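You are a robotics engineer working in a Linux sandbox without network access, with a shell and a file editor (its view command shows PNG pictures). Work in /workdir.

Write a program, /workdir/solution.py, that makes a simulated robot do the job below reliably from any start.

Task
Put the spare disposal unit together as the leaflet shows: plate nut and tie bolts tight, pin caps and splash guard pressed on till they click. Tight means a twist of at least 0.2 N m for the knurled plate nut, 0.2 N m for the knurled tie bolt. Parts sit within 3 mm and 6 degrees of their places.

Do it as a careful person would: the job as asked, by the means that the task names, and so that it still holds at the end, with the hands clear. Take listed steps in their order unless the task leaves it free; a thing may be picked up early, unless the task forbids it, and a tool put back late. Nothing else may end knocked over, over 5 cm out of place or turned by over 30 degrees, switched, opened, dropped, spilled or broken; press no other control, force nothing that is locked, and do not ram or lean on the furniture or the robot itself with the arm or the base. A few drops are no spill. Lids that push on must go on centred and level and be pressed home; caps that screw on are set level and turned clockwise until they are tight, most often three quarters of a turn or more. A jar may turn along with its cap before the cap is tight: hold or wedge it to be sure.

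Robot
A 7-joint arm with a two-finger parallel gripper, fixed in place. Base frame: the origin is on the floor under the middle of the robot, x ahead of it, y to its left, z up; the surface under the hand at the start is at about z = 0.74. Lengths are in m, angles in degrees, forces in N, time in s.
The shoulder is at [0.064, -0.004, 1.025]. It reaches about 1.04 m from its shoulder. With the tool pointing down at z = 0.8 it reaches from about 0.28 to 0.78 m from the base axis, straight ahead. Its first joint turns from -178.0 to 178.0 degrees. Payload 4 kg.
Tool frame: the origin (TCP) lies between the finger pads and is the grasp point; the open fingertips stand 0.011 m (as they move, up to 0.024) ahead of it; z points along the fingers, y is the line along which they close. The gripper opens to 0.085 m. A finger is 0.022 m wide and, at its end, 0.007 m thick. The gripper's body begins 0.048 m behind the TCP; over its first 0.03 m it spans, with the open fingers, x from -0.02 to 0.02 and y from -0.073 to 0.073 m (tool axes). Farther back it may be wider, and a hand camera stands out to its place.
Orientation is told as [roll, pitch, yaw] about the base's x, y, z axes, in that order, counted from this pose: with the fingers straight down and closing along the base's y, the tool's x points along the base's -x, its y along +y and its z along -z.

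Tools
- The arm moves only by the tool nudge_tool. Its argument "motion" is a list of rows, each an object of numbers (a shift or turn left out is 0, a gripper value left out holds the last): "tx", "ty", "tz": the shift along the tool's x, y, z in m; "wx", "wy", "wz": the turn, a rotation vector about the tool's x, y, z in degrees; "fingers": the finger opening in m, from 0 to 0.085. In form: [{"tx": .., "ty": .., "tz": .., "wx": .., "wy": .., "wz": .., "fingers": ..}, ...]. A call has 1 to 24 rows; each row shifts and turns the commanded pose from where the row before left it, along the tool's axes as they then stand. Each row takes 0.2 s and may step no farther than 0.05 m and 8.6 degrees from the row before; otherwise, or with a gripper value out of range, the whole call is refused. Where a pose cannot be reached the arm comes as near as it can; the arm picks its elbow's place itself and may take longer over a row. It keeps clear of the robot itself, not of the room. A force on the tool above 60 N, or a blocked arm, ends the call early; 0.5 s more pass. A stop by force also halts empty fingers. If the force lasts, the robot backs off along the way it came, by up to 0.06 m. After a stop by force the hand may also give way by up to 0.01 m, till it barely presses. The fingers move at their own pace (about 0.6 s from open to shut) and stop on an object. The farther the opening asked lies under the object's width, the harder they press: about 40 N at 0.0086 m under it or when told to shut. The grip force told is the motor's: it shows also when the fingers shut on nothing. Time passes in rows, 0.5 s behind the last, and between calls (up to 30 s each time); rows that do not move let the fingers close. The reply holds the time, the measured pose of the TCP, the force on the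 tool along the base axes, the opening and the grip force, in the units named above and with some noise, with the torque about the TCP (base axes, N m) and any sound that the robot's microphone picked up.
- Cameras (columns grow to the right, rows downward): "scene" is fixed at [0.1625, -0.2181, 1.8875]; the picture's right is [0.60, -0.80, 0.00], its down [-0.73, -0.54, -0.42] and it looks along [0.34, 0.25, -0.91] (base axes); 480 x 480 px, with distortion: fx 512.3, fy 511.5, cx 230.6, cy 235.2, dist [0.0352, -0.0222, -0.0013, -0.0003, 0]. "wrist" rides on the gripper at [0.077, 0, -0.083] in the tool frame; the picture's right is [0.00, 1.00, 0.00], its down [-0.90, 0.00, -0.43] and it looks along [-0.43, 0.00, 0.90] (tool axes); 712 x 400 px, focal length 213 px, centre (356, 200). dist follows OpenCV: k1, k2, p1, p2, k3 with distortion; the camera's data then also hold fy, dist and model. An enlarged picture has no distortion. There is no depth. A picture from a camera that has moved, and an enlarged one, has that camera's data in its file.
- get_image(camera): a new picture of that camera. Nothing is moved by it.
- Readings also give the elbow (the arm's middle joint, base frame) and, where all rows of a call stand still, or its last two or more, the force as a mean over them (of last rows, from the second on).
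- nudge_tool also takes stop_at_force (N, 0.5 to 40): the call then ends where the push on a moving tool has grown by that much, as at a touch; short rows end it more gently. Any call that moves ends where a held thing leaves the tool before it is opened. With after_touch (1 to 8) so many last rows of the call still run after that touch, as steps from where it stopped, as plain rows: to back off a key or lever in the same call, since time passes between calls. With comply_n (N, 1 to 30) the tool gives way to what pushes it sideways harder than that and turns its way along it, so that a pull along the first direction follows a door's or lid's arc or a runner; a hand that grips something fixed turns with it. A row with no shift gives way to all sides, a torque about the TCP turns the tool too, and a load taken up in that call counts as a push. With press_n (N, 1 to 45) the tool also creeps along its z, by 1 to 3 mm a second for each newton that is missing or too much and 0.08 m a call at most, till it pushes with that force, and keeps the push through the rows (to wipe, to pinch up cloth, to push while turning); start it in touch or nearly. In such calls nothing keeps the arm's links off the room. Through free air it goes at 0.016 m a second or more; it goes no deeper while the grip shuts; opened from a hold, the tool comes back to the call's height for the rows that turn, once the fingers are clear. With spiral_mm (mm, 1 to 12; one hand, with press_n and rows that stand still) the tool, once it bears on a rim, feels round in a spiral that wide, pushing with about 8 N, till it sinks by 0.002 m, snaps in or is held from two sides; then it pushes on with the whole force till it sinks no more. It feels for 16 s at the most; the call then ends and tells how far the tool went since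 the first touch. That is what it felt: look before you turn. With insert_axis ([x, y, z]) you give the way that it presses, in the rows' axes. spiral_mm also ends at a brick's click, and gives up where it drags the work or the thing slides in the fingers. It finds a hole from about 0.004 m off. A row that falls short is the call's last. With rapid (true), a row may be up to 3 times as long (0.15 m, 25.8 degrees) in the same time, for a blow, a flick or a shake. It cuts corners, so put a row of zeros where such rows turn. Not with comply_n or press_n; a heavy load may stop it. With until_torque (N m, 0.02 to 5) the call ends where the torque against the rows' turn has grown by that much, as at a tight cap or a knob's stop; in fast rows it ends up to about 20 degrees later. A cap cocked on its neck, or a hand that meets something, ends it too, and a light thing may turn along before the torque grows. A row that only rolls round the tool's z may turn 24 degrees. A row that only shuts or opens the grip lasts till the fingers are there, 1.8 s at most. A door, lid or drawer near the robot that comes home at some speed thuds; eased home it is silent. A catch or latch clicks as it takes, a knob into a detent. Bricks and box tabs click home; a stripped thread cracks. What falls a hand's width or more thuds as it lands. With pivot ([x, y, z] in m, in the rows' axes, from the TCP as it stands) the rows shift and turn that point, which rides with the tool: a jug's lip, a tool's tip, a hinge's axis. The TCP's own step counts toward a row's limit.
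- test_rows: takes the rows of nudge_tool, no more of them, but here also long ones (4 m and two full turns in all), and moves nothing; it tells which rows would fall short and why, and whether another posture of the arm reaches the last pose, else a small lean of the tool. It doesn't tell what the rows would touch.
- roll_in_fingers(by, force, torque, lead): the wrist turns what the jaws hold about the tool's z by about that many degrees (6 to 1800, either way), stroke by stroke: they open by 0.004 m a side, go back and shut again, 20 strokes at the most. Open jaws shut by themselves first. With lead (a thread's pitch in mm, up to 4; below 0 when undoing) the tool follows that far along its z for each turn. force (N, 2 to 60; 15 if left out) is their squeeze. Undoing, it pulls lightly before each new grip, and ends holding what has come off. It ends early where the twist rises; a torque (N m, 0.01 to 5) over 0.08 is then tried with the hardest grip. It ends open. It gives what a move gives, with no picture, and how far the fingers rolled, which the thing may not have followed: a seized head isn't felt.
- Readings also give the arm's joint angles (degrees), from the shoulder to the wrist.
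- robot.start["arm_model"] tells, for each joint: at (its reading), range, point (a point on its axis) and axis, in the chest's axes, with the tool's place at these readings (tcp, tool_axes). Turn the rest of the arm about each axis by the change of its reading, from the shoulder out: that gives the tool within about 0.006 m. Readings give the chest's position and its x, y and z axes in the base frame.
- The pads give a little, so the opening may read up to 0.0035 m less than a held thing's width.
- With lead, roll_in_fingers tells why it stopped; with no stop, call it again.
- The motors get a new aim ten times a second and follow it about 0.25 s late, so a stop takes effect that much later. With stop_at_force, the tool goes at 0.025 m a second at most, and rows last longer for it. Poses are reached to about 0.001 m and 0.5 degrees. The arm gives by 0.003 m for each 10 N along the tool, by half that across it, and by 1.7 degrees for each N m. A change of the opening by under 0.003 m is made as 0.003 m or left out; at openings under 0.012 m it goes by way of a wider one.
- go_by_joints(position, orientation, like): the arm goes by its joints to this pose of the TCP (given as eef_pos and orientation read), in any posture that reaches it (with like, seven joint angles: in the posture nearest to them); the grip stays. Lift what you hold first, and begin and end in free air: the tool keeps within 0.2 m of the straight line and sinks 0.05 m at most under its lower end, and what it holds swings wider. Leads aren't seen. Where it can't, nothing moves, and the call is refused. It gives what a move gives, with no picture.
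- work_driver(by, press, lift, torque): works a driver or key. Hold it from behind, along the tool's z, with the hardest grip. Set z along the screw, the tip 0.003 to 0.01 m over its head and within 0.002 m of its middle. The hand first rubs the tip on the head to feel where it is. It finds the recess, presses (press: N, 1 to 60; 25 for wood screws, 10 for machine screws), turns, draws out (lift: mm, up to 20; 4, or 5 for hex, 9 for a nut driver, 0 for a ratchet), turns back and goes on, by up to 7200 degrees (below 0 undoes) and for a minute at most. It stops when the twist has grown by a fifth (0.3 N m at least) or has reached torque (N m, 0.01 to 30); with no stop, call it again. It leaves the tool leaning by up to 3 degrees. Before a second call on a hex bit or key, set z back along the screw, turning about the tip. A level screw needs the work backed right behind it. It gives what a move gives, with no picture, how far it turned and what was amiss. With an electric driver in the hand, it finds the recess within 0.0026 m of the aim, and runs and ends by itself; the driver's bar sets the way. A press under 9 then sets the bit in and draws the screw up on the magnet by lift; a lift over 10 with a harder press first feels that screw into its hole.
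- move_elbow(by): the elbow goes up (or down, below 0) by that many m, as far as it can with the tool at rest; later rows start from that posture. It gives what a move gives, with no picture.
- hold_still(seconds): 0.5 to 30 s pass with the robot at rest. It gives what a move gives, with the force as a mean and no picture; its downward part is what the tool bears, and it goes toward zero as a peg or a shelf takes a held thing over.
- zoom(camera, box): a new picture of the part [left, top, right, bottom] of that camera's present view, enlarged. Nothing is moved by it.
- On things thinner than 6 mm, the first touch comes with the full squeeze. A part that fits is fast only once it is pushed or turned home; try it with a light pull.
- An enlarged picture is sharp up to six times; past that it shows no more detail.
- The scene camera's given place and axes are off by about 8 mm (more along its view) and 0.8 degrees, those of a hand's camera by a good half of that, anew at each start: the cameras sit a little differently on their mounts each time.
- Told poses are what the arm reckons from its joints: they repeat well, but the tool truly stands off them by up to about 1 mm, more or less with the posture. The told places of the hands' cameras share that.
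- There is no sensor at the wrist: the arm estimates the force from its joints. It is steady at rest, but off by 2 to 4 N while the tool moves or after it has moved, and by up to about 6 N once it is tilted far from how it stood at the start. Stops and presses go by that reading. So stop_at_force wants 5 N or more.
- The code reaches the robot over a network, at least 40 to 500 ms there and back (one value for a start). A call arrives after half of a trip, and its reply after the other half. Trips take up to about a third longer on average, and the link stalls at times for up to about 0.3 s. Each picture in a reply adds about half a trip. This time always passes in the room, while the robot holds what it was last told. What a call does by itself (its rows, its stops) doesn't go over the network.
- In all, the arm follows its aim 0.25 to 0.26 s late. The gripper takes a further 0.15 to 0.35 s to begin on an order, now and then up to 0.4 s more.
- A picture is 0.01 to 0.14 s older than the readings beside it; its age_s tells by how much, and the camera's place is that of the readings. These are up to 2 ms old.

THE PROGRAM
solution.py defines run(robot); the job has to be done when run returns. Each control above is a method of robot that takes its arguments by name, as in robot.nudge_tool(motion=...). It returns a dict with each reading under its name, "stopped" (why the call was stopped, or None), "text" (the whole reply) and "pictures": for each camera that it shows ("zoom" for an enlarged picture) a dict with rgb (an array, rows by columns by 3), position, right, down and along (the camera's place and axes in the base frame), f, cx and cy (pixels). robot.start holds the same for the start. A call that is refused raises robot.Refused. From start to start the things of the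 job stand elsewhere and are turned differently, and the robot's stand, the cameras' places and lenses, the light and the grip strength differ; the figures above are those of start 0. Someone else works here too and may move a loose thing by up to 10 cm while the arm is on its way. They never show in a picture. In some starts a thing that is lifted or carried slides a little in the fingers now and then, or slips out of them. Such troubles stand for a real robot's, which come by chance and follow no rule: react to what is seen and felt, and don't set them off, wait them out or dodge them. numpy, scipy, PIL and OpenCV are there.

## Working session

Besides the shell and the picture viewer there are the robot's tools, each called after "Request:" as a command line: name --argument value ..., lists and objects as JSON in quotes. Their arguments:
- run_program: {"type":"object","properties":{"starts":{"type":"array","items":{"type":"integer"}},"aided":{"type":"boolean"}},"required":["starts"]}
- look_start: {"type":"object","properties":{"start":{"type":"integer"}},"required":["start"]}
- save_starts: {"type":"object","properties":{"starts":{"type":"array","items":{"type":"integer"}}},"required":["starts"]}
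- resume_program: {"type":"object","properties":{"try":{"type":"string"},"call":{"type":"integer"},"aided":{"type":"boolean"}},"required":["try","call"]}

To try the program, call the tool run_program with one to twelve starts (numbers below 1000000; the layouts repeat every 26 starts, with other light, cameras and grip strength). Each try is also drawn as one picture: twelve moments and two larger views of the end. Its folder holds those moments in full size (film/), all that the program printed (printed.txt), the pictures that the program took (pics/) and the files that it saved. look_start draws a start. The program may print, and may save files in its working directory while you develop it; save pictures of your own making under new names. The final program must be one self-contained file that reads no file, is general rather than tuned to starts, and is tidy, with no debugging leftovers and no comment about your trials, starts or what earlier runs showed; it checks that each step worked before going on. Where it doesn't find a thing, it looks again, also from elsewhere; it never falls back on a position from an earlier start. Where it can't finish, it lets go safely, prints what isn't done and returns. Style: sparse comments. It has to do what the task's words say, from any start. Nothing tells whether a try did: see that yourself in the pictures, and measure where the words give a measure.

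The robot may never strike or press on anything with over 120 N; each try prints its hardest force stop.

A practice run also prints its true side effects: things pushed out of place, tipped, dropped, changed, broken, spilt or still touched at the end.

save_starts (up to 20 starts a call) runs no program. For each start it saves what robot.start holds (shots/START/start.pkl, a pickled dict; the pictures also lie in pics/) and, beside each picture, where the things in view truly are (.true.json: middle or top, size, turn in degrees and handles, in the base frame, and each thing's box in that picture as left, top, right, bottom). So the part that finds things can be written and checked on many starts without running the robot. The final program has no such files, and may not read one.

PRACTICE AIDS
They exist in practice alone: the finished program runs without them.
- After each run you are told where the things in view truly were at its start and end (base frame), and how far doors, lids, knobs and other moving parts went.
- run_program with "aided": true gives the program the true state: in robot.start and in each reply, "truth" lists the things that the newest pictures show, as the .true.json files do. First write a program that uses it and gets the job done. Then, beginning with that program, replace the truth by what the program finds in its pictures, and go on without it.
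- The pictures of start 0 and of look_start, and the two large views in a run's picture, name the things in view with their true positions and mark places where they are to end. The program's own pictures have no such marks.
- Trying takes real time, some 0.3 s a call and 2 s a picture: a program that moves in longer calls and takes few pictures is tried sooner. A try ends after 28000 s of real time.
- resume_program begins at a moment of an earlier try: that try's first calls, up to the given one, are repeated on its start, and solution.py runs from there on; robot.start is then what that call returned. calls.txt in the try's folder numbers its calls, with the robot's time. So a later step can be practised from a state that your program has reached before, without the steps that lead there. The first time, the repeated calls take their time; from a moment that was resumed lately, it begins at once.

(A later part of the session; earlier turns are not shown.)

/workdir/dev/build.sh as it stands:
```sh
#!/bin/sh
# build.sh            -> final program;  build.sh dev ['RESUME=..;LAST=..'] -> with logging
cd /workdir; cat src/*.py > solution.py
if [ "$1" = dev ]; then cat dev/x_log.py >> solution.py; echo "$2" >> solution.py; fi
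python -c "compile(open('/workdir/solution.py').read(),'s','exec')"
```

```bash
cd /workdir; sed -i '/print("DEPTH/d' src/g_hand.py src/h_job.py; grep -n "print(" src/*.py; awk 'length>120{print FILENAME": "FNR": "length}' src/*.py; cat src/a_geometry.py src/c_fit.py
```

```text
src/h_job.py:183:        print("The disposal unit is put together.")
src/h_job.py:186:        print("Stopped, as %s. Not done: %s." % (trouble, ", ".join(undone).replace("_", " ")))
"""Puts the spare disposal unit together. Lengths are in mm and angles in degrees."""
import contextlib
import copy
import itertools
import math
import re
from collections import defaultdict, namedtuple
from functools import cached_property

import cv2
import numpy as np
from scipy import ndimage
from scipy.spatial.transform import Rotation

UP = np.array([0.0, 0.0, 1.0])
DOWN = np.diag([-1.0, 1.0, -1.0])


# ---------------------------------------------------------------- poses

def rot(vector):
    return cv2.Rodrigues(np.radians(np.asarray(vector, float)))[0]


def rotz(angle):
    return rot([0, 0, angle])


def rotvec(R):
    return Rotation.from_matrix(R).as_rotvec(degrees=True)


def pose(p=(0, 0, 0), R=np.eye(3)):
    T = np.eye(4)
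    T[:3, :3], T[:3, 3] = R, p
    return T


def inv(T):
    return pose(-T[:3, :3].T @ T[:3, 3], T[:3, :3].T)


def apply(T, points):
    return np.asarray(points, float) @ T[:3, :3].T + T[:3, 3]


def shifted(T, by):
    return pose(T[:3, 3] + by, T[:3, :3])


def raised(T, by):
    return shifted(T, by * UP)


def unit(v):
    return v / (np.linalg.norm(v, axis=-1, keepdims=True) + 1e-12)


def bearing(v):
    return math.degrees(math.atan2(v[1], v[0]))


def polar(radius, angle, z=0.0):
    return np.array([radius * math.cos(math.radians(angle)), radius * math.sin(math.radians(angle)), z])


def wrap(angle, period=360.0):
    return (angle + period / 2) % period - period / 2


def tilt_of(T):
    return math.degrees(math.acos(np.clip(T[2, 2], -1, 1)))


def apart(A, B):
    """Level distance between two poses."""
    return float(np.linalg.norm(A[:2, 3] - B[:2, 3]))


# ---------------------------------------------------------------- shapes

class Shape:
    """Upright tubes and boxes, and the edges that a camera sees on them."""

    def __init__(self, spacing):
        self.spacing = spacing
        self.points, self.tangents = np.zeros((0, 3)), np.zeros((0, 3))
        self.tubes, self.boxes, self.barrels = [], [], []

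    def add(self, points, tangents):
        self.points = np.vstack([self.points, points])
        self.tangents = np.vstack([self.tangents, tangents])
        return self

    def count(self, length, least):
        return max(least, int(length / self.spacing))

    def circle(self, r, z, at=(0, 0)):
        a = np.linspace(0, 2 * np.pi, self.count(6.3 * r, 16), endpoint=False)
        return self.add(np.c_[at[0] + r * np.cos(a), at[1] + r * np.sin(a), z + 0 * a],
                        np.c_[-np.sin(a), np.cos(a), 0 * a])

    def line(self, a, b):
        a, b = np.asarray(a, float), np.asarray(b, float)
        n = self.count(np.linalg.norm(b - a), 2)
        return self.add(a + np.outer((np.arange(n) + 0.5) / n, b - a), np.tile(unit(b - a), (n, 1)))

    def tube(self, r0, r1, z0, z1, at=(0, 0), rims=True):
        self.tubes.append((np.array([at[0], at[1]], float), r0, r1, z0, z1))
        self.barrels.append((np.array([at[0], at[1]], float), r1, z0, z1))
        if rims:
            for r, z in itertools.product((r0, r1) if r0 else (r1,), (z0, z1)):
                self.circle(r, z, at)
        return self

    def bevelled(self, r0, r1, z0, z1, inner=0.0, outer=0.0):
        """A tube whose inner and outer edges are chamfered."""
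        self.tube(r0 + inner, r1, z0 + outer, z1 - outer, rims=False)
        self.tubes.append((np.zeros(2), r0 + inner, r1 - outer, z0, z1))
        self.tubes.append((np.zeros(2), r0, r1 - outer, z0 + inner, z1 - inner))
        rims = {(r1, z0 + outer), (r1, z1 - outer), (r1 - outer, z1)}
        if r0:
            rims |= {(r0, z0 + inner), (r0, z1 - inner), (r0 + inner, z1)}
        for r, z in sorted(rims):
            self.circle(r, z)
        return self

    def box(self, x, y, z, turn=0.0, edges=True, lean=0.0):
        R = rotz(turn) @ rot([-lean, 0, 0])
        low, high = np.array([x, y, z], float).T
        self.boxes.append((R, low, high))
        if edges:
            for a, b in itertools.combinations(itertools.product(x, y, z), 2):
                if sum(p != q for p, q in zip(a, b)) == 1:
                    self.line(R @ a, R @ b)
        return self

    @cached_property
    def ball(self):
        """Middle and radius of a ball that holds the solids."""
        corners = [np.r_[at, 0] + polar(r, a, z) for at, _, r, *ends in self.tubes for z in ends
                   for a in range(0, 360, 45)]
        corners += [R @ c for R, low, high in self.boxes for c in itertools.product(*zip(low, high))]
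        middle = (np.min(corners, axis=0) + np.max(corners, axis=0)) / 2
        return middle, np.linalg.norm(corners - middle, axis=1).max()

    def edges(self, eye):
        """Edge points and tangents, with the outlines of the barrels as seen from the eye."""
        points, tangents = [self.points], [self.tangents]
        for at, r, z0, z1 in self.barrels:
            away = eye[:2] - at
            spread = math.degrees(math.acos(min(1.0, r / (np.linalg.norm(away) + 1e-9))))
            n = self.count(z1 - z0, 2)
            for side in (-spread, spread) if spread > 15 else ():
                foot = at + polar(r, bearing(away) + side)[:2]
                points.append(np.c_[np.tile(foot, (n, 1)), z0 + (np.arange(n) + 0.5) / n * (z1 - z0)])
                tangents.append(np.tile(UP, (n, 1)))
        return np.vstack(points), np.vstack(tangents)

    def hides(self, points, eye, grow):
        """Which points the solids, grown by that much, hide from the eye."""
        ray = eye - points + 1e-9
        hidden = np.zeros(len(points), bool)
        for at, r0, r1, z0, z1 in self.tubes:
            t = np.sort((np.array([[z0 - grow], [z1 + grow]]) - points[:, 2]) / ray[:, 2], axis=0).clip(0, 1)
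            p, d = points[:, :2] - at, ray[:, :2]
            nearest = np.clip(-(p * d).sum(1) / (d * d).sum(1), t[0], t[1])
            near, a, b = (np.linalg.norm(p + d * s[:, None], axis=1) for s in (nearest, t[0], t[1]))
            hidden |= (t[1] > t[0]) & (near < r1 + grow) & (np.maximum(a, b) > (r0 - grow if r0 else -1))
        for R, low, high in self.boxes:
            p, d = points @ R, ray @ R + 1e-9
            a, b = (low - grow - p) / d, (high + grow - p) / d
            hidden |= np.minimum(a, b).max(1).clip(0, 1) < np.maximum(a, b).min(1).clip(0, 1)
        return hidden

    def distance(self, points):
        """Signed distance of each point from the solids."""
        gaps = []
        for at, r0, r1, z0, z1 in self.tubes:
            r = np.linalg.norm(points[:, :2] - at, axis=1)
            gaps.append(np.c_[np.maximum(r - r1, r0 - r) if r0 else r - r1,
                              np.maximum(points[:, 2] - z1, z0 - points[:, 2])])
        for R, low, high in self.boxes:
            gaps.append(np.maximum(low - points @ R, points @ R - high))
        return np.min([np.linalg.norm(g.clip(0), axis=1) + g.max(1).clip(None, 0) for g in gaps], axis=0)


# ---------------------------------------------------------------- fitting shapes to pictures

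def camera_pose(picture):
    R = np.column_stack([picture["right"], picture["down"], picture["along"]])
    return pose(1000 * np.asarray(picture["position"]), Rotation.from_matrix(R).as_matrix())


def sample(image, uv):
    uv = np.asarray(uv, np.float32)
    return cv2.remap(image, uv[..., 0], uv[..., 1], cv2.INTER_LINEAR, borderMode=cv2.BORDER_REPLICATE)


def edge_field(tone):
    """Doubled edge direction at each pixel, of unit length where the edge is crisp."""
    gx, gy = (cv2.Sobel(tone, cv2.CV_32F, *order, scale=1 / 8) for order in ((1, 0), (0, 1)))
    xx, yy, xy = (gx * gx).sum(2), (gy * gy).sum(2), (gx * gy).sum(2)
    return np.dstack([xx - yy, 2 * xy]) / (xx + yy + 0.2 ** 2)[..., None]


def doubled(normals):
    return np.c_[normals[:, 0] ** 2 - normals[:, 1] ** 2, 2 * normals[:, 0] * normals[:, 1]]


class View:
    """A picture, its camera, and the things that are known to stand in its way."""

    def __init__(self, picture, correction=np.eye(4), tool=None, screens=()):
        self.rgb = np.asarray(picture["rgb"], np.uint8)
        self.f, self.centre = picture["f"], np.array([picture["cx"], picture["cy"]]) - 0.5
        self.told = camera_pose(picture)
        self.camera = self.told @ correction
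        self.tool, self.screens = tool, list(screens)
        self.tone = cv2.GaussianBlur(np.sqrt(self.rgb.astype(np.float32) + 8), (0, 0), 0.8)
        self.field = edge_field(self.tone)

    def project(self, points):
        q = apply(inv(self.camera), points)
        return self.f * q[..., :2] / np.maximum(q[..., 2:], 1.0) + self.centre

    def covers(self, uv, margin=3):
        return ((uv > margin) & (uv < np.array(self.rgb.shape[1::-1]) - 1 - margin)).all(-1)

    def on_level(self, uv, z):
        """Where the rays of these pixels meet the level z."""
        uv = np.asarray(uv, float)
        rays = np.concatenate([(uv - self.centre) / self.f, np.ones_like(uv[..., :1])], -1) @ self.camera[:3, :3].T
        return self.camera[:3, 3] + rays * (z - self.camera[2, 3]) / rays[..., 2:]

    def screened(self, points):
        eye, hidden = self.camera[:3, 3], np.zeros(len(points), bool)
        rays = unit(points - eye)
        for shape, T, grow in self.screens:
            middle, radius = apply(T, shape.ball[0]) - eye, shape.ball[1] + 2
            near = ~hidden & (middle @ middle - (rays @ middle) ** 2 < radius ** 2)
            if near.any():
                hidden[near] = shape.hides(apply(inv(T), points[near]), apply(inv(T), eye), grow)
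        return hidden

    def outline(self, shape, T):
        """The visible edge points of a shape: places, pixels and normals in the picture."""
        eye = apply(inv(T), self.camera[:3, 3])
        local, tangents = shape.edges(eye)
        points = apply(T, local)
        uv = self.project(points)
        keep = self.covers(uv) & ~shape.hides(local, eye, -0.15) & ~self.screened(points)
        along = unit(self.project(points + 0.1 * tangents @ T[:3, :3].T) - uv)
        return points[keep], uv[keep], (along[:, ::-1] * [1, -1])[keep]

    def unexplained(self):
        """A copy of the view without the edges of the known things."""
        view, known = copy.copy(self), np.zeros(self.rgb.shape[:2], np.uint8)
        for shape, T, _ in self.screens[1:]:
            view.screens = [s for s in self.screens if s[1] is not T]
            points, uv, normals = view.outline(shape, T)
            half = normals[:, ::-1] * [1, -1] * self.f * shape.spacing / np.linalg.norm(T[:3, 3] - self.camera[:3, 3])
            cv2.polylines(known, np.round(np.stack([uv - half, uv + half], 1)).astype(np.int32), False, 1, 4)
        view.screens, view.field = self.screens, self.field * (1 - known)[..., None]
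        return view

    def contrast(self, uv, normals, reach):
        """Edge strength at each pixel step from -reach to reach along the normals."""
        lines = uv[:, None] + normals[:, None] * np.arange(-reach - 0.5, reach + 1)[:, None]
        aside = (normals[:, ::-1] * [1, -1])[:, None]
        profile = sum(sample(self.tone, lines + s * aside) for s in (-1.5, 0, 1.5)) / 3
        return np.linalg.norm(np.diff(profile, axis=1), axis=2)

    def match(self, uv, normals, reach):
        """Offset and firmness of the likeliest edge near each predicted pixel."""
        g = self.contrast(uv, normals, reach + 4)
        a, b, c = g[:, 3:-5], g[:, 4:-4], g[:, 5:-3]
        crisp = (b - 0.8 * np.minimum(g[:, :-8], g[:, 8:])).clip(0) * ((b >= a) & (b > c))
        firm = crisp ** 2 / (crisp ** 2 + 0.16 ** 2)
        steps = np.arange(-reach, reach + 1)
        rows = np.arange(len(uv))
        best = (firm * crisp ** 0.25 * np.exp(-1.5 * (steps / reach) ** 2)).argmax(1)
        a, b, c = a[rows, best], b[rows, best], c[rows, best]
        return steps[best] + np.clip(0.5 * (c - a) / (2 * b - a - c + 1e-6), -0.5, 0.5), firm[rows, best]

    def slopes(self, points, normals):
        """Pixels along the normal for each mm that a point moves."""
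        q = apply(inv(self.camera), points)
        return self.f / q[:, 2:] * np.c_[normals, -(normals * q[:, :2]).sum(1) / q[:, 2]] @ self.camera[:3, :3].T


def nudged(T, step, pivot):
    """T shifted by step[:3] and turned by step[3:] about the pivot."""
    R = rot(step[3:])
    return pose(pivot + step[:3] - R @ pivot, R) @ T


def edge_equations(view, shape, T, reach):
    """Edge points, their slopes, how far off they are seen, and their weights."""
    points, uv, normals = view.outline(shape, T)
    if len(points) < 8:
        return points[:0], points[:0], np.zeros(0), np.zeros(0)
    offsets, firm = view.match(uv, normals, reach)
    weights = firm / (1 + (3 * offsets / reach) ** 2) ** 2 * min(1.0, 100 / len(points))
    return points, view.slopes(points, normals), offsets, weights


def edges_seen(view, shape, T, within=None):
    """The normals of a shape's visible edges, and how firmly each shows within so many pixels or a third of a mm."""
    within = within or max(1.5, 0.35 * view.f / np.linalg.norm(T[:3, 3] - view.camera[:3, 3]))
    _, uv, normals = view.outline(shape, T)
    if len(uv) < 12:
        return normals, np.zeros(len(uv))
    offsets, firm = view.match(uv, normals, math.ceil(within))
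    return normals, firm * (np.abs(offsets) < within)


def shown(view, shape, T, within=None):
    """The share of a shape's visible edges that show in the picture."""
    seen = edges_seen(view, shape, T, within)[1]
    return float(seen.sum()) / max(len(seen), 60)


def evidence(view, shape, T):
    """As shown, but low unless the edges of every direction show."""
    normals, seen = edges_seen(view, shape, T)
    shares = np.linalg.solve(normals.T @ normals + np.eye(2), normals.T @ (normals * seen[:, None]))
    return min(seen.sum() / max(len(seen), 60), np.linalg.eigvals(shares).real.min() + 0.1)


def lattice(span, step, axes):
    steps = np.arange(-round(span / step), round(span / step) + 1) * step
    return np.array(list(itertools.product(steps, repeat=len(axes)))) @ axes


def agreement(view, shape, poses, shifts, step, most=250):
    """How well each pose, at each shift, lies on the picture's edges."""
    scores, field = np.zeros((len(poses), len(shifts))), None
    for row, T in zip(scores, poses):
        points, uv, normals = view.outline(shape, T)
        if len(points) < 16:
            continue
        some = slice(None, None, len(uv) // most + 1)
        q = np.float32(apply(inv(view.camera), points[some])) + np.float32(shifts @ view.camera[:3, :3])[:, None]
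        if field is None:
            field = cv2.GaussianBlur(view.field, (0, 0), max(0.6 * step * view.f / float(q[..., 2].mean()), 0.5))
        moved = view.f * q[..., :2] / q[..., 2:] + np.float32(view.centre)
        row += sample(field, moved).reshape(len(shifts), -1) @ doubled(normals[some]).ravel() / (moved.shape[1] + 20)
    return scores


def scan(view, shape, poses, span, step, plane=np.eye(3)[:2]):
    """The best of these poses, each tried at shifts of up to span in that plane."""
    shifts = lattice(span, step, plane)
    scores = agreement(view, shape, poses, shifts, step)
    row, column = np.unravel_index(scores.argmax(), scores.shape)
    return shifted(poses[row], shifts[column]) if scores.max() > 0 else poses[0]


def fit(views, shape, T, sigma, reaches=(6, 4, 3, 2, 2), axes=np.eye(3), pivot=None):
    """Pulls a pose onto the edges; sigma tells how freely it shifts and turns along the axes."""
    pivot = T[:3, 3] if pivot is None else pivot
    stiffness = np.diag(1 / np.square(np.maximum(sigma, 1e-4)))
    total = np.zeros(6)
    for reach in reaches:
        H, g = stiffness.copy(), -stiffness @ total
        for view in views:
            points, slopes, offsets, weights = edge_equations(view, shape, T, reach)
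            J = np.c_[slopes @ axes, np.radians(np.cross(points - pivot, slopes)) @ axes]
            H += J.T @ (J * weights[:, None])
            g += J.T @ (weights * offsets)
        step = np.linalg.solve(H, g)
        total += step
        T = nudged(T, np.r_[axes @ step[:3], axes @ step[3:]], pivot)
        pivot = pivot + axes @ step[:3]
    return T


def solve_mount(views, sightings):
    """The hand camera's true offset and the motor's pose, from where each view saw it."""
    correction, T = np.eye(4), sightings[0]
    marks = np.array([polar(60, a, 105) for a in EARS])
    seen = [apply(inv(v.camera) @ S, marks) for v, S in zip(views, sightings)]
    T = pose([*T[:2, 3], TABLE], rotz(bearing(T[:, 0])))
    stiffness = np.diag(1 / np.square([6, 6, 6, 0.6, 0.6, 0.6, 50, 50, 0.4, 1e-3, 1e-3, 20]))
    for reach in (0, 0, 0, 7, 5, 3, 2, 2, 2):
        H = stiffness.copy()
        g = -stiffness @ np.r_[correction[:3, 3], rotvec(correction[:3, :3]), 0, 0, T[2, 3] - TABLE, 0, 0, 0]
        for view, local in zip(views, seen):
            view.camera = view.told @ correction
            if reach:
                points, slopes, offsets, weights = edge_equations(view, SHAPES["motor"], T, reach)
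            else:
                points, slopes = np.repeat(apply(T, marks), 3, axis=0), np.tile(np.eye(3), (3, 1))
                offsets, weights = (apply(view.camera, local) - apply(T, marks)).ravel(), np.ones(9)
            R, eye = view.camera[:3, :3], view.camera[:3, 3]
            J = np.c_[-slopes @ R, -np.radians(np.cross(points - eye, slopes)) @ R,
                      slopes, np.radians(np.cross(points - T[:3, 3], slopes))]
            Hv, gv = J.T @ (J * weights[:, None]), J.T @ (weights * offsets)
            # Each view may be off by itself, as the arm's reckoning is.
            own = Hv[:, :6] @ np.linalg.inv(Hv[:6, :6] + np.diag(1 / np.square([0.25] * 3 + [0.05] * 3)))
            H += Hv - own @ Hv[:6]
            g += gv - own @ gv[:6]
        step = np.linalg.solve(H, g)
        correction = correction @ pose(step[:3], rot(step[3:6]))
        T = nudged(T, step[6:], T[:3, 3])
    return correction, T
```

```bash
cd /workdir; cat src/b_parts.py src/d_find.py
```

```text
# ---------------------------------------------------------------- the parts

TABLE = 740.0
EARS = (30, 150, 270)
EAR_RADIUS = 80.0
PIN_RADIUS = 31.0
BLOCK_HOLES = (0, -60, 60)


def motor_shape():
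    s = Shape(2.5).tube(52, 61.6, 0, 103.4, rims=False).tube(53.5, 61.6, 100, 105, rims=False)
    s.tube(0, 60, 0, 86.2, rims=False).box((50, 96), (-17, 17), (52, 86), -30, edges=False)
    s.barrels.clear()
    s.tube(0, 4.95, 86, 121, rims=False)
    s.circle(61.55, 105).circle(53.47, 105).circle(52, 103.35).circle(52, 86.35).circle(4, 122)
    for ear in EARS:
        R = rotz(ear)
        s.box((61, 88.9), (-9.85, 9.85), (88.1, 105), ear).circle(3.7, 105, polar(EAR_RADIUS, ear))
        for side in (1, -1):
            s.box((64.75, 72), sorted((3.75 * side, 9.85 * side)), (105, 119), ear, edges=False)
            s.box((64.75, 72), sorted((6.2 * side, 9.85 * side)), (105, 123.8), ear, edges=False)
            prong = [(3.75 * side, 105), (3.75 * side, 119), (6.2 * side, 123.8), (9.85 * side, 123.8),
                     (9.85 * side, 105)]
            for a, b in zip(prong, prong[1:]):
                s.line(R @ (64.75, *a), R @ (72, *a))
                for x in (64.75, 72):
                    s.line(R @ (x, *a), R @ (x, *b))
    return s


def plate_shape():
    s = Shape(2.0).tube(5.3, 44.7, 0, 4, rims=False).tube(6.2, 14, 3, 15, rims=False)
    s.circle(44.7, 0.3).circle(44.6, 4).circle(14, 4).circle(13.9, 15).circle(6.25, 15)
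    for side in (0, 180):
        s.tube(0, 2.95, 4, 21.2, polar(PIN_RADIUS, side), rims=False).circle(2.15, 22, polar(PIN_RADIUS, side))
        for dot in range(50, 131, 20):
            s.circle(2, 4, polar(36.1, side + dot))
    return s


def nut_shape():
    s = Shape(1.0).tube(0, 12.5, 0, 17.5, rims=False).tube(0, 10.8, 0, 20, rims=False)
    s.barrels = [(np.zeros(2), 12.95, 1, 17.5)]
    return s.circle(12.7, 0.4).circle(12.83, 17.8).circle(10.92, 20).circle(6, 0)


def cap_shape():
    s = Shape(0.8).tube(0, 7, 0.9, 10.1, rims=False).tube(0, 6.1, 0.9, 11, rims=False).tube(4.05, 6.1, 0, 1, rims=False)
    del s.barrels[1:]
    for r, z in ((3.15, 0.9), (4.05, 0), (7, 0.9), (7, 7.25), (7, 7.8), (7, 10.1), (6.1, 11)):
        s.circle(r, z)
    return s


def slotted_shape():
    s = Shape(2.5).bevelled(47.5, 51.45, 0, 35, 0.6, 0.6)
    s.spacing = 5.0
    for slot, r in itertools.product(range(0, 360, 15), (47.3, 51.55)):
        corners = [rotz(slot) @ (r, y, z) for y, z in ((-1.8, 9), (1.8, 9), (1.8, 26), (-1.8, 26), (-1.8, 9))]
        for a, b in zip(corners, corners[1:]):
            s.line(a, b)
    return s


def hopper_shape():
    s = Shape(2.5).tube(52.3, 60.75, 0, 50, rims=False).tube(38.2, 60.75, 48, 54, rims=False)
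    s.tube(38.2, 42.95, 53, 85.7, rims=False)
    s.circle(60.75, 0.2).circle(60.75, 54).circle(42.95, 54).circle(42.85, 85.7).circle(38.2, 85.7)
    for ear in EARS:
        s.box((59.7, 90.85), (-10.7, 10.7), (48, 54), ear).circle(3.85, 54, polar(EAR_RADIUS, ear))
        s.box((60, 71), (-2.7, 2.7), (0, 48), ear)
    return s


def guard_shape():
    s = Shape(2.5).tube(43.3, 48.45, 0.3, 15.6, rims=False).tube(22.8, 48, 11.5, 16, rims=False)
    s.barrels.pop()
    s.circle(48.45, 0.3).circle(48.45, 15.6).circle(22, 14.9).circle(22, 12.3).circle(45, 0.3)
    for slit, y in itertools.product(range(0, 360, 45), (-0.7, 0.7)):
        s.line(rotz(slit) @ (23, y, 16), rotz(slit) @ (40, y, 16))
    return s


def bolt_shape():
    s = Shape(1.5).tube(0, 2.92, 1.4, 16.5, rims=False).tube(0, 2.75, 16.5, 69, rims=False)
    s.tube(0, 6.95, 69, 75).tube(0, 12.35, 75, 86.7).tube(0, 11, 80, 88, rims=False).circle(11, 88)
    return s.circle(1.7, 0).circle(1.65, 0).circle(1.6, 0)


def block_shape():
    s = Shape(3.0).box((-85, 85), (-25, 25), (0, 40))
    for x in BLOCK_HOLES:
        s.circle(3.7, 40, (x, 0))
    return s


def rack_shape():
    s = Shape(3.0)
    for side in (0, 180):
        s.box((-75, 75), (26, 34), (0, 12), side).box((62, 72), (-26, 26), (0, 4), side, edges=False)
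    return s


def leaflet_shape():
    s, R = Shape(6.0), rot([-30, 0, 0])
    s.box((-215, 215), (0, 12), (0, 308), edges=False, lean=30)
    for depth in (30, 60, 90, 120):
        s.box((-215, 215), (depth, 165), (0, 1.7 * depth), edges=False)
    for height in (0, 97, 186, 308):
        s.line(R @ (-215, 0, height), R @ (215, 0, height))
    for x in (-215, 215):
        s.line((x, 0, 0), R @ (x, 0, 308))
    return s


SHAPES = {
    "motor": motor_shape(),
    "seal": Shape(1.2).bevelled(5.35, 15, 0, 8, 1, 0.6),
    "plate": plate_shape(),
    "nut": nut_shape(),
    "lug": Shape(1.0).box((-6.45, 6.45), (-13.4, 13.4), (0.1, 9.85)).circle(3.5, 9.85),
    "cap": cap_shape(),
    "ring": slotted_shape(),
    "gasket": Shape(2.5).tube(52, 62, 0.5, 5.2),
    "hopper": hopper_shape(),
    "bolt": bolt_shape(),
    "mount": Shape(2.5).bevelled(43.65, 55.6, 0, 9, 1, 0),
    "guard": guard_shape(),
    "block": block_shape(),
    "rack": rack_shape(),
    "leaflet": leaflet_shape(),
}
HEAD = Shape(1.5).tube(0, 12.35, 74, 88)
OUTLET = Shape(1.5).tube(0, 14, 62, 88, rims=False).tube(0, 16.5, 88, 96)
OUTLET_PLACE = pose([0, 0, 69], rotz(-30) @ rot([0, 90, 0]))


# ---------------------------------------------------------------- the hand

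MOUNT = pose([76.9, 0, -82.9], rot([-20, -20, 88.37]))


def finger_tip(opening):
    """How far the fingertips stand ahead of the TCP; they swing on links."""
    return math.sqrt(57.5 ** 2 - (opening / 2 - 5.7) ** 2) - 33.1


def finger_shape(opening):
    s, y, tip = Shape(3.0), opening / 2, finger_tip(opening)
    for side in (0, 180):
        s.box((-11, 11), (y, y + 8), (tip - 38, tip - 3.5), side, edges=False)
        s.box((-8.7, 8.7), (y, y + 8), (tip - 38, tip), side, edges=False)
        s.box((-8, 8), (y + 4, y + 15), (tip - 38, tip - 7), side, edges=False)
        s.box((-20, 20), (y + 2, y + 34), (tip - 90, tip - 38), side, edges=False)
    return s


def hand_balls(opening):
    """Balls (x, y, z, radius) that make up the hand, in the tool's frame."""
    y, tip = opening / 2, finger_tip(opening)
    finger = [(x, y + out, tip - up, 0) for x in (-11, -5.5, 0, 5.5, 11) for out in (0, 7.5)
              for up in (0, 6, 14, 24, 36)]
    finger += [(x, y + 7.5, tip - up, 5) for x in (-3, 3) for up in (13, 20, 28, 36)]
    for x in (-8, 8):
        finger += [(x, y + 8, tip - 45, 10), (x, y + 25, tip - 51, 11), (x, y / 2 + 43, tip / 2 - 63, 14),
                   (x, 60, -75, 15), (x, y / 2 + 10, tip / 2 - 62, 14)]
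    body = [(0, 0, -100, 42), (0, 0, -135, 45), *((*polar(30, a, -96), 13) for a in range(0, 360, 45))]
    body += [(0, 0, -back, 55) for back in (180, 225, 270, 310)]
    plug = [(-out, side, -87, 4.5) for out in (40, 46, 52) for side in (-13, -6.5, 0, 6.5, 13)]
    plug += [(-45, side, -back, 13) for side in (-7, 7) for back in (97, 108, 120)]
    cameras = [(82, 0, -95, 30), (50, 0, -110, 22), *((58, side, -152, 24) for side in (-28, 0, 28))]
    return np.vstack([finger, np.array(finger) * [1, -1, 1, 1], body, plug, cameras])


# ---------------------------------------------------------------- finding things on the table

# Hue, saturation and value ranges.
COLOURS = {
    "red": ((-18, 14), (0.4, 1), (0.18, 1)),
    "orange": ((15, 36), (0.68, 1), (0.25, 1)),
    "brass": ((36, 62), (0.49, 1), (0.2, 1)),
    "green": ((105, 175), (0.35, 1), (0.1, 1)),
    "black": ((-90, 270), (0, 1), (0, 0.25)),
    "wood": ((20, 52), (0.25, 0.9), (0.15, 1)),
    "steel": ((-90, 270), (0, 0.5), (0.08, 1)),
}
# Colour, height of the face seen from above, period of the turn, and least share of edges seen.
LOOKS = {
    "motor": ("steel", 105, 120, 0.4), "hopper": ("black", 54, 120, 0.53), "block": ("wood", 40, 180, 0.63),
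    "guard": ("black", 16, 45, 0.63), "gasket": ("green", 5, 0, 0.58), "ring": ("steel", 35, 15, 0.62),
    "mount": ("steel", 9, 0, 0.68), "plate": ("steel", 4, 180, 0.66), "bolt": ("brass", 12, 360, 0.6),
    "nut": ("brass", 14, 0, 0.62), "seal": ("orange", 7, 0, 0.6), "cap": ("red", 8, 0, 0.45),
    "lug": ("steel", 10, 180, 0.78),
}
BRIGHT = ("bolt", "nut", "seal", "cap")
BOLT_HEAD = np.array([0.0, 0.0, 81.5])
RACK = 12.0
# The tilts at which a thing can rest; it is laid out at the first.
TILTS = defaultdict(lambda: (0,), bolt=(82.6,), nut=(0, 90, 180), cap=(0, 90, 180), lug=(0, 90), guard=(0, 180))


def coloured(rgb, colour):
    hsv = cv2.cvtColor(rgb.astype(np.float32) / 255, cv2.COLOR_RGB2HSV)
    hsv[..., 0] = wrap(hsv[..., 0] - 90) + 90
    low, high = np.array(COLOURS[colour]).T
    return ((hsv >= low) & (hsv <= high)).all(-1)


def body_pixels(view, shape, T):
    """Pixels spread over what is seen of a shape."""
    _, uv, _ = view.outline(shape, T)
    if len(uv) < 12:
        return uv[:0]
    grid = np.array(list(itertools.product(*np.linspace(uv.min(0), uv.max(0), 28).T)))
    eye = apply(inv(T), view.camera[:3, 3])
    rays = unit(np.c_[(grid - view.centre) / view.f, np.ones(len(grid))] @ (inv(T) @ view.camera)[:3, :3].T)
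    depth = np.linalg.norm(eye - shape.points.mean(0))
    return grid[shape.hides(eye + 3 * depth * rays, eye, -0.5) & ~view.screened(apply(T, eye + depth * rays))]


def colour_share(view, kind, T):
    uv = body_pixels(view, HEAD if kind == "bolt" else SHAPES[kind], T)
    return coloured(sample(view.rgb, uv[None]), LOOKS[kind][0]).mean() if len(uv) > 10 else 0.0


def share_in_view(view, shape, T):
    points = apply(T, shape.points[::3])
    return np.mean(view.covers(view.project(points)) & ~view.screened(points))


def support(view, shape, T):
    """The evidence for a pose, lessened where little of the shape would be in view."""
    return evidence(view, shape, T) * min(1, share_in_view(view, shape, T) / 0.6)


def colour_lumps(view, kind):
    """How much the picture looks like a lump of the kind's colour at each pixel, and the best such pixels."""
    mask = cv2.morphologyEx(coloured(view.rgb, LOOKS[kind][0]).astype(np.float32), cv2.MORPH_CLOSE, np.ones((3, 3)))
    size = view.f / (view.camera[2, 3] - TABLE) * (5 if kind == "cap" else 9)
    lumps = cv2.GaussianBlur(mask, (0, 0), 0.8 * size) - cv2.GaussianBlur(mask, (0, 0), 2 * size)
    rows, columns = np.nonzero((lumps == ndimage.maximum_filter(lumps, int(2 * size) + 1)) & (lumps > 0.15))
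    return lumps, np.c_[columns, rows][np.argsort(-lumps[rows, columns])[:30]]


def colour_seeds(view, kind, level):
    return [(view.on_level(uv, level + LOOKS[kind][1])[:2], 0.0) for uv in colour_lumps(view, kind)[1]]


def face_seeds(view, kind, level):
    """Places and turns at which the edges of the kind's upper face show at that level."""
    shape, height, period = SHAPES[kind], *LOOKS[kind][1:3]
    cell = 0.9 if kind == "lug" else 1.5
    w, h = view.rgb.shape[1::-1]
    corners = view.on_level([[0, 0], [w, 0], [0, h], [w, h]], level + height)[:, :2]
    corners = corners.clip(view.camera[:2, 3] - 480, view.camera[:2, 3] + 480)
    x, y = np.meshgrid(*(np.arange(a, b, cell) for a, b in zip(corners.min(0), corners.max(0) + 200 * cell / 100)))
    uv = view.project(np.dstack([x, y, 0 * x + level + height]))
    finer = cell * view.f / (view.camera[2, 3] - level - height)
    field = edge_field(sample(cv2.GaussianBlur(view.tone, (0, 0), 0.4 * finer), uv)) * view.covers(uv)[..., None]
    field = cv2.GaussianBlur(field, (0, 0), 0.7)
    face = (np.abs(shape.points[:, 2] - height) < 0.7) & (np.abs(shape.tangents[:, 2]) < 0.5)
    half = int(np.linalg.norm(shape.points[face, :2], axis=1).max() / cell) + 2
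    best, turns = np.full(x.shape, -1.0, np.float32), np.zeros(x.shape)
    for turn in {"lug": range(0, period, 12), "block": range(0, period, 4)}.get(kind, [0]):
        R = rotz(turn)
        spots = np.round(shape.points[face] @ R.T / cell).astype(int) + half
        kernel = np.zeros((2 * half + 1, 2 * half + 1, 2), np.float32)
        np.add.at(kernel, (spots[:, 1], spots[:, 0]), -doubled(shape.tangents[face] @ R.T) / face.sum())
        score = sum(cv2.filter2D(field[..., i], -1, kernel[..., i], borderType=cv2.BORDER_CONSTANT) for i in (0, 1))
        turns[score > best] = turn
        best = np.maximum(best, score)
    rows, columns = np.nonzero((best == ndimage.maximum_filter(best, 7)) & (best > 0.15))
    order = np.argsort(-best[rows, columns])[:30]
    return [(np.array([x[i, j], y[i, j]]), turns[i, j]) for i, j in zip(rows[order], columns[order])]


def period_of(kind):
    return 0 if kind == "bolt" else LOOKS[kind][2]


def focus(kind, T):
    """The point by which a thing is spotted."""
    return apply(T, BOLT_HEAD if kind == "bolt" else SHAPES[kind].ball[0] * UP)


def underside(kind, T):
    return T[2, 3] if tilt_of(T) < 0.1 else apply(T, SHAPES[kind].points)[:, 2].min()


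def rest(kind, place, turn, tilt, level=TABLE):
    """The pose of a thing that lies on that level, turned and tilted so."""
    T = pose(R=rotz(turn) @ rot([0, tilt, 0]))
    return shifted(T, [*(place[:2] - focus(kind, T)[:2]), level - underside(kind, T)])


def resting_poses(kind, place, turn, tilt, level):
    period = 360 if tilt % 180 else max(LOOKS[kind][2], 1)
    turns = np.arange(-6, 7, 2) if kind in ("lug", "block") else wrap(np.arange(0, period, 3), period)
    return [rest(kind, place, turn + a, tilt, level) for a in turns]


def grounded(view, kind, T, level):
    """T, moved along the line of sight till it lies on that level."""
    ray = focus(kind, T) - view.camera[:3, 3]
    return shifted(T, ray * (level - underside(kind, T)) / ray[2])


def true_up(view, kind, T):
    """Settles what a fit of edges leaves in doubt: the turn of a nearly round part, and where a bolt ends."""
    shape = SHAPES[kind]
    if kind in ("plate", "hopper"):
        turns = range(-90, 90, 2) if kind == "plate" else range(-10, 11)
        turned = scan(view, shape, [T @ pose(R=rotz(turn)) for turn in turns], 0.6, 0.6)
        fits = [fit([view], shape, P, [0.5, 0.5, 0, 0, 0, 3]) for P in (T, turned)]
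        return max(fits, key=lambda P: shown(view, shape, P))
    if kind == "bolt" and shown(view, shape, swung := swung_to_tip(view, T)) > shown(view, shape, T) - 0.12:
        return swung
    return T


def swung_to_tip(view, T):
    """A bolt's pose, swung about its head till the thread ends where it is seen to."""
    head = apply(T, BOLT_HEAD)
    across = unit(np.cross(T[:3, 2], head - view.camera[:3, 3]))
    heights, front = np.linspace(-5, 5, 40), 1.7 * np.cross(T[:3, 2], across) @ T[:3, :3]

    def ending(swing):
        spine = apply(nudged(T, np.r_[0, 0, 0, swing * across], head), np.outer(heights - 0.8, UP) + front)
        uv = view.project(spine[:, None] + np.outer(np.linspace(-3.5, 3.5, 15), across))
        if not view.covers(uv).all() or view.screened(spine[8:]).any():
            return 0.0
        busy = np.log(0.15 + np.linalg.norm(np.diff(sample(view.tone, uv), axis=1), axis=2).mean(1))
        weights = np.sign(heights) * (6 - np.abs(heights))
        return 2 * busy @ weights / np.abs(weights).sum() - 0.01 * abs(swing)

    swing = max(np.arange(-16, 16.1, 0.25), key=ending)
    return nudged(T, np.r_[0, 0, 0, swing * across], head) if ending(swing) > ending(0) + 1 else T


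def settle(view, kind, T, loose=1.0):
    """Fits a thing that rests on something level; a bolt may also lie across something."""
    if kind != "bolt":
        return fit([view], SHAPES[kind], T, [4, 4, 0.5 * loose, 0, 0, 5 if LOOKS[kind][2] else 0])
    T = fit([view], SHAPES[kind], T, [4, 4, 0.5 * loose, 3, 3, 5], pivot=apply(T, BOLT_HEAD))
    if abs(tilt_of(T) - TILTS[kind][0]) > 6:
        return T
    flat = rest(kind, focus(kind, T), bearing(T[:, 2]), TILTS[kind][0])
    flat = fit([view], SHAPES[kind], flat, [4, 4, 0.3, 0, 0, 5], pivot=apply(T, BOLT_HEAD))
    return flat if shown(view, SHAPES[kind], flat) > shown(view, SHAPES[kind], T) - 0.05 else T


def tumbled(view, kind, T):
    """The best fit near T for each side on which the thing may lie."""
    level = TABLE if underside(kind, T) < TABLE + 2.5 else underside(kind, T)
    for tilt in TILTS[kind]:
        poses = resting_poses(kind, focus(kind, T), bearing(T[:, 1]) - 90, tilt, level)[::2]
        best = scan(view, SHAPES[kind], [scan(view, SHAPES[kind], poses, 8, 1)], 1, 0.25)
        yield settle(view, kind, true_up(view, kind, best))


def leaning(view, kind, T):
    """The best fit near T of a thing that leans on another."""
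    shape, level = SHAPES[kind], underside(kind, T)
    for step, span in ((7, 0.3), (2, 0.08), (0.7, 0.03)):
        turns = [np.r_[0, 0, 0, step * x, step * y, 0] for x, y in itertools.product(range(-5, 6), repeat=2)
                 if math.hypot(x, y) < (5.5 if step > 2 else 3.5)]
        poses = [grounded(view, kind, nudged(T, turn, focus(kind, T)), level) for turn in turns]
        T = scan(view, shape, poses, span * shape.ball[1], span * shape.ball[1] / 7)
    return fit([view], shape, T, [3, 3, 3, 5, 5, 3], (8, 6, 4, 3, 2, 2), pivot=focus(kind, T))


def standing(view, T):
    """The best fit near T of a bolt that stands in a hole, where it has some play."""
    shape, pivot = SHAPES["bolt"], apply(T, 17 * UP)
    poses = [nudged(T, np.r_[0, 0, 0, x, y, 0], pivot) for x, y in itertools.product(np.arange(-3.5, 4, 0.5), repeat=2)]
    return fit([view], shape, scan(view, shape, poses, 1, 0.5), [0.5, 0.5, 0.5, 1, 1, 0], pivot=pivot)


def detect(view, kind, shelves=()):
    """Things of this kind on the table or on these other levels, as (evidence, pose), best first."""
    shape, found = SHAPES[kind], []
    seeds = colour_seeds if kind in BRIGHT else face_seeds
    for level in {TABLE, TABLE + RACK * (kind == "gasket"), *shelves}:
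        in_view = ((place, turn) for place, turn in seeds(view, kind, level)
                   if share_in_view(view, HEAD if kind == "bolt" else shape,
                                    rest(kind, place, turn, TILTS[kind][0], level)) > 0.4)
        for place, turn in itertools.islice(in_view, 8 if shape.ball[1] < 46 else 4):
            poses = resting_poses(kind, place, turn, TILTS[kind][0], level)
            if kind != "bolt" and colour_share(view, kind, poses[0]) < 0.25:
                continue
            T = settle(view, kind, scan(view, shape, poses, 6, 1.2), 6.0)
            seen = share_in_view(view, shape, T)
            if seen > 0.55 and colour_share(view, kind, T) > 0.4:
                score = evidence(view, shape, T) * (0.55 + 0.45 * seen) - 0.009 * abs(T[2, 3] - poses[0][2, 3])
                found.append((score, T if kind == "bolt" else grounded(view, kind, T, level)))
    return sorted(found, key=lambda f: -f[0])


def crossings(views, kind):
    """Free points on rays of the first view at which others, too, show a lump of the kind's colour, best first."""
    lumps, spots = zip(*(colour_lumps(view, kind) for view in views))
    found = []
    for uv in spots[0][:12]:
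        ray = np.array([views[0].on_level(uv, TABLE + height) for height in range(4, 210, 2)])
        open_to = np.array([view.covers(view.project(ray), 12) & ~view.screened(ray) for view in views])
        scores = np.array([sample(image, view.project(ray)[None])[0] for view, image in zip(views, lumps)])
        scores = (scores * open_to).sum(0) / (open_to.sum(0) + 0.5) * (open_to.sum(0) > 1) * open_to[0]
        found.append((scores.max(), ray[scores.argmax()]))
    return [point for score, point in sorted(found, key=lambda f: -f[0]) if score > 0.2]


def tilts(step, most):
    """Turns that tilt an upright axis to all sides by up to that much, about a step apart."""
    return [rot(polar(tilt, side)) for tilt in np.arange(0, most + 1, step)
            for side in np.linspace(0, 360, 2 + int(360 * math.sin(math.radians(tilt)) / step))[1:]]


def turned_best(views, kind, T, turns, span, step):
    """T in each of these turns, shifted to where it agrees best with all views; the best first."""
    shape, centre, shifts = SHAPES[kind], focus(kind, np.eye(4)), lattice(span, step, np.eye(3))
    poses = [T @ pose(centre - R @ centre, R) for R in turns]
    poses = [P for P in poses if underside(kind, P) > TABLE - span - 2] or [T]
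    scores = sum(agreement(view, shape, poses, shifts, step, 120)
                 * np.sqrt([[share_in_view(view, shape, P)] for P in poses]) for view in views)
    scores *= np.add.outer([underside(kind, P) for P in poses], shifts[:, 2]) > TABLE - 2 - step
    return [shifted(poses[i], shifts[scores[i].argmax()]) for i in np.argsort(-scores.max(1))]


def propped(views, kind, point):
    """The best fit near that point, in several views, of a thing that may lie at any height and tilt."""
    shape, views, fits = SHAPES[kind], [view.unexplained() for view in views], []
    angle, most, span, step = (7 if kind == "bolt" else 20, 180, 7, 3.5) if kind in BRIGHT else (12, 48, 54, 6)
    spins = [rotz(turn) for turn in range(0, period_of(kind) + 1, 3)]
    for T in turned_best(views, kind, pose(point - focus(kind, np.eye(4))), tilts(angle, most), span, step)[:4]:
        for finer in ((tilts(angle / 3, angle), 6, 2), (spins, 2, 2), (tilts(angle / 9, angle / 3), 2, 1)):
            T = turned_best(views, kind, T, *finer)[0]
        fits.append(fit(views, shape, T, [2, 2, 2, 3, 3, 3], (3, 2, 2), pivot=focus(kind, T)))
    return max(fits, key=lambda T: sum(support(view, shape, T) for view in views))


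def find_rack(view, gasket):
    """The pose of the rack on which the gasket lies."""
    return scan(view, SHAPES["rack"], [pose([*gasket[:2, 3], TABLE], rotz(turn)) for turn in range(0, 180, 2)], 2, 2)


def find_leaflet(near, scene, work):
    """The leaflet's pose; it stands behind these points of the work and faces the robot."""
    shape = SHAPES["leaflet"]
    best = pose([*work.mean(0)[:2], TABLE], rotz(bearing(work.mean(0)) - 90))
    for views, span, step, turns in (([*near, scene], 400, 12, range(-75, 76, 3)), (near, 60, 4, range(-5, 6))):
        shifts = np.array(list(itertools.product(*[np.arange(-span, span + 1, step)] * 2, [0])))
        fields = [cv2.GaussianBlur(v.field, (0, 0), 0.4 * step * v.f / (v.camera[2, 3] - TABLE)) for v in views]
        tried = [(-math.inf, best)]
        for T in (best @ pose(R=rotz(turn)) for turn in turns):
            free = shifts[shifts @ T[:3, 1] > apply(inv(T), work)[:, 1].max()]
            if not len(free):
                continue
            points, scores = apply(T, shape.points[::3]), np.zeros(len(free))
            for view, field in zip(views, fields):
                along = unit(view.project(points + shape.tangents[::3] @ T[:3, :3].T) - view.project(points))
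                uv = view.project(points + free[:, None])
                scores -= ((sample(field, uv) * doubled(along)).sum(2) * view.covers(uv)).sum(1)
            tried.append((scores.max(), shifted(T, free[scores.argmax()])))
        best = max(tried, key=lambda t: t[0])[1]
    return best
```

```bash
cd /workdir; cp -r src keep/src_037; dev/build.sh dev; tail -3 solution.py
```

```text
    pickle.dump(_fits,open('fits.pkl','wb'))
    P('END real',time.time()-_t0,'cpu',time.process_time())
```

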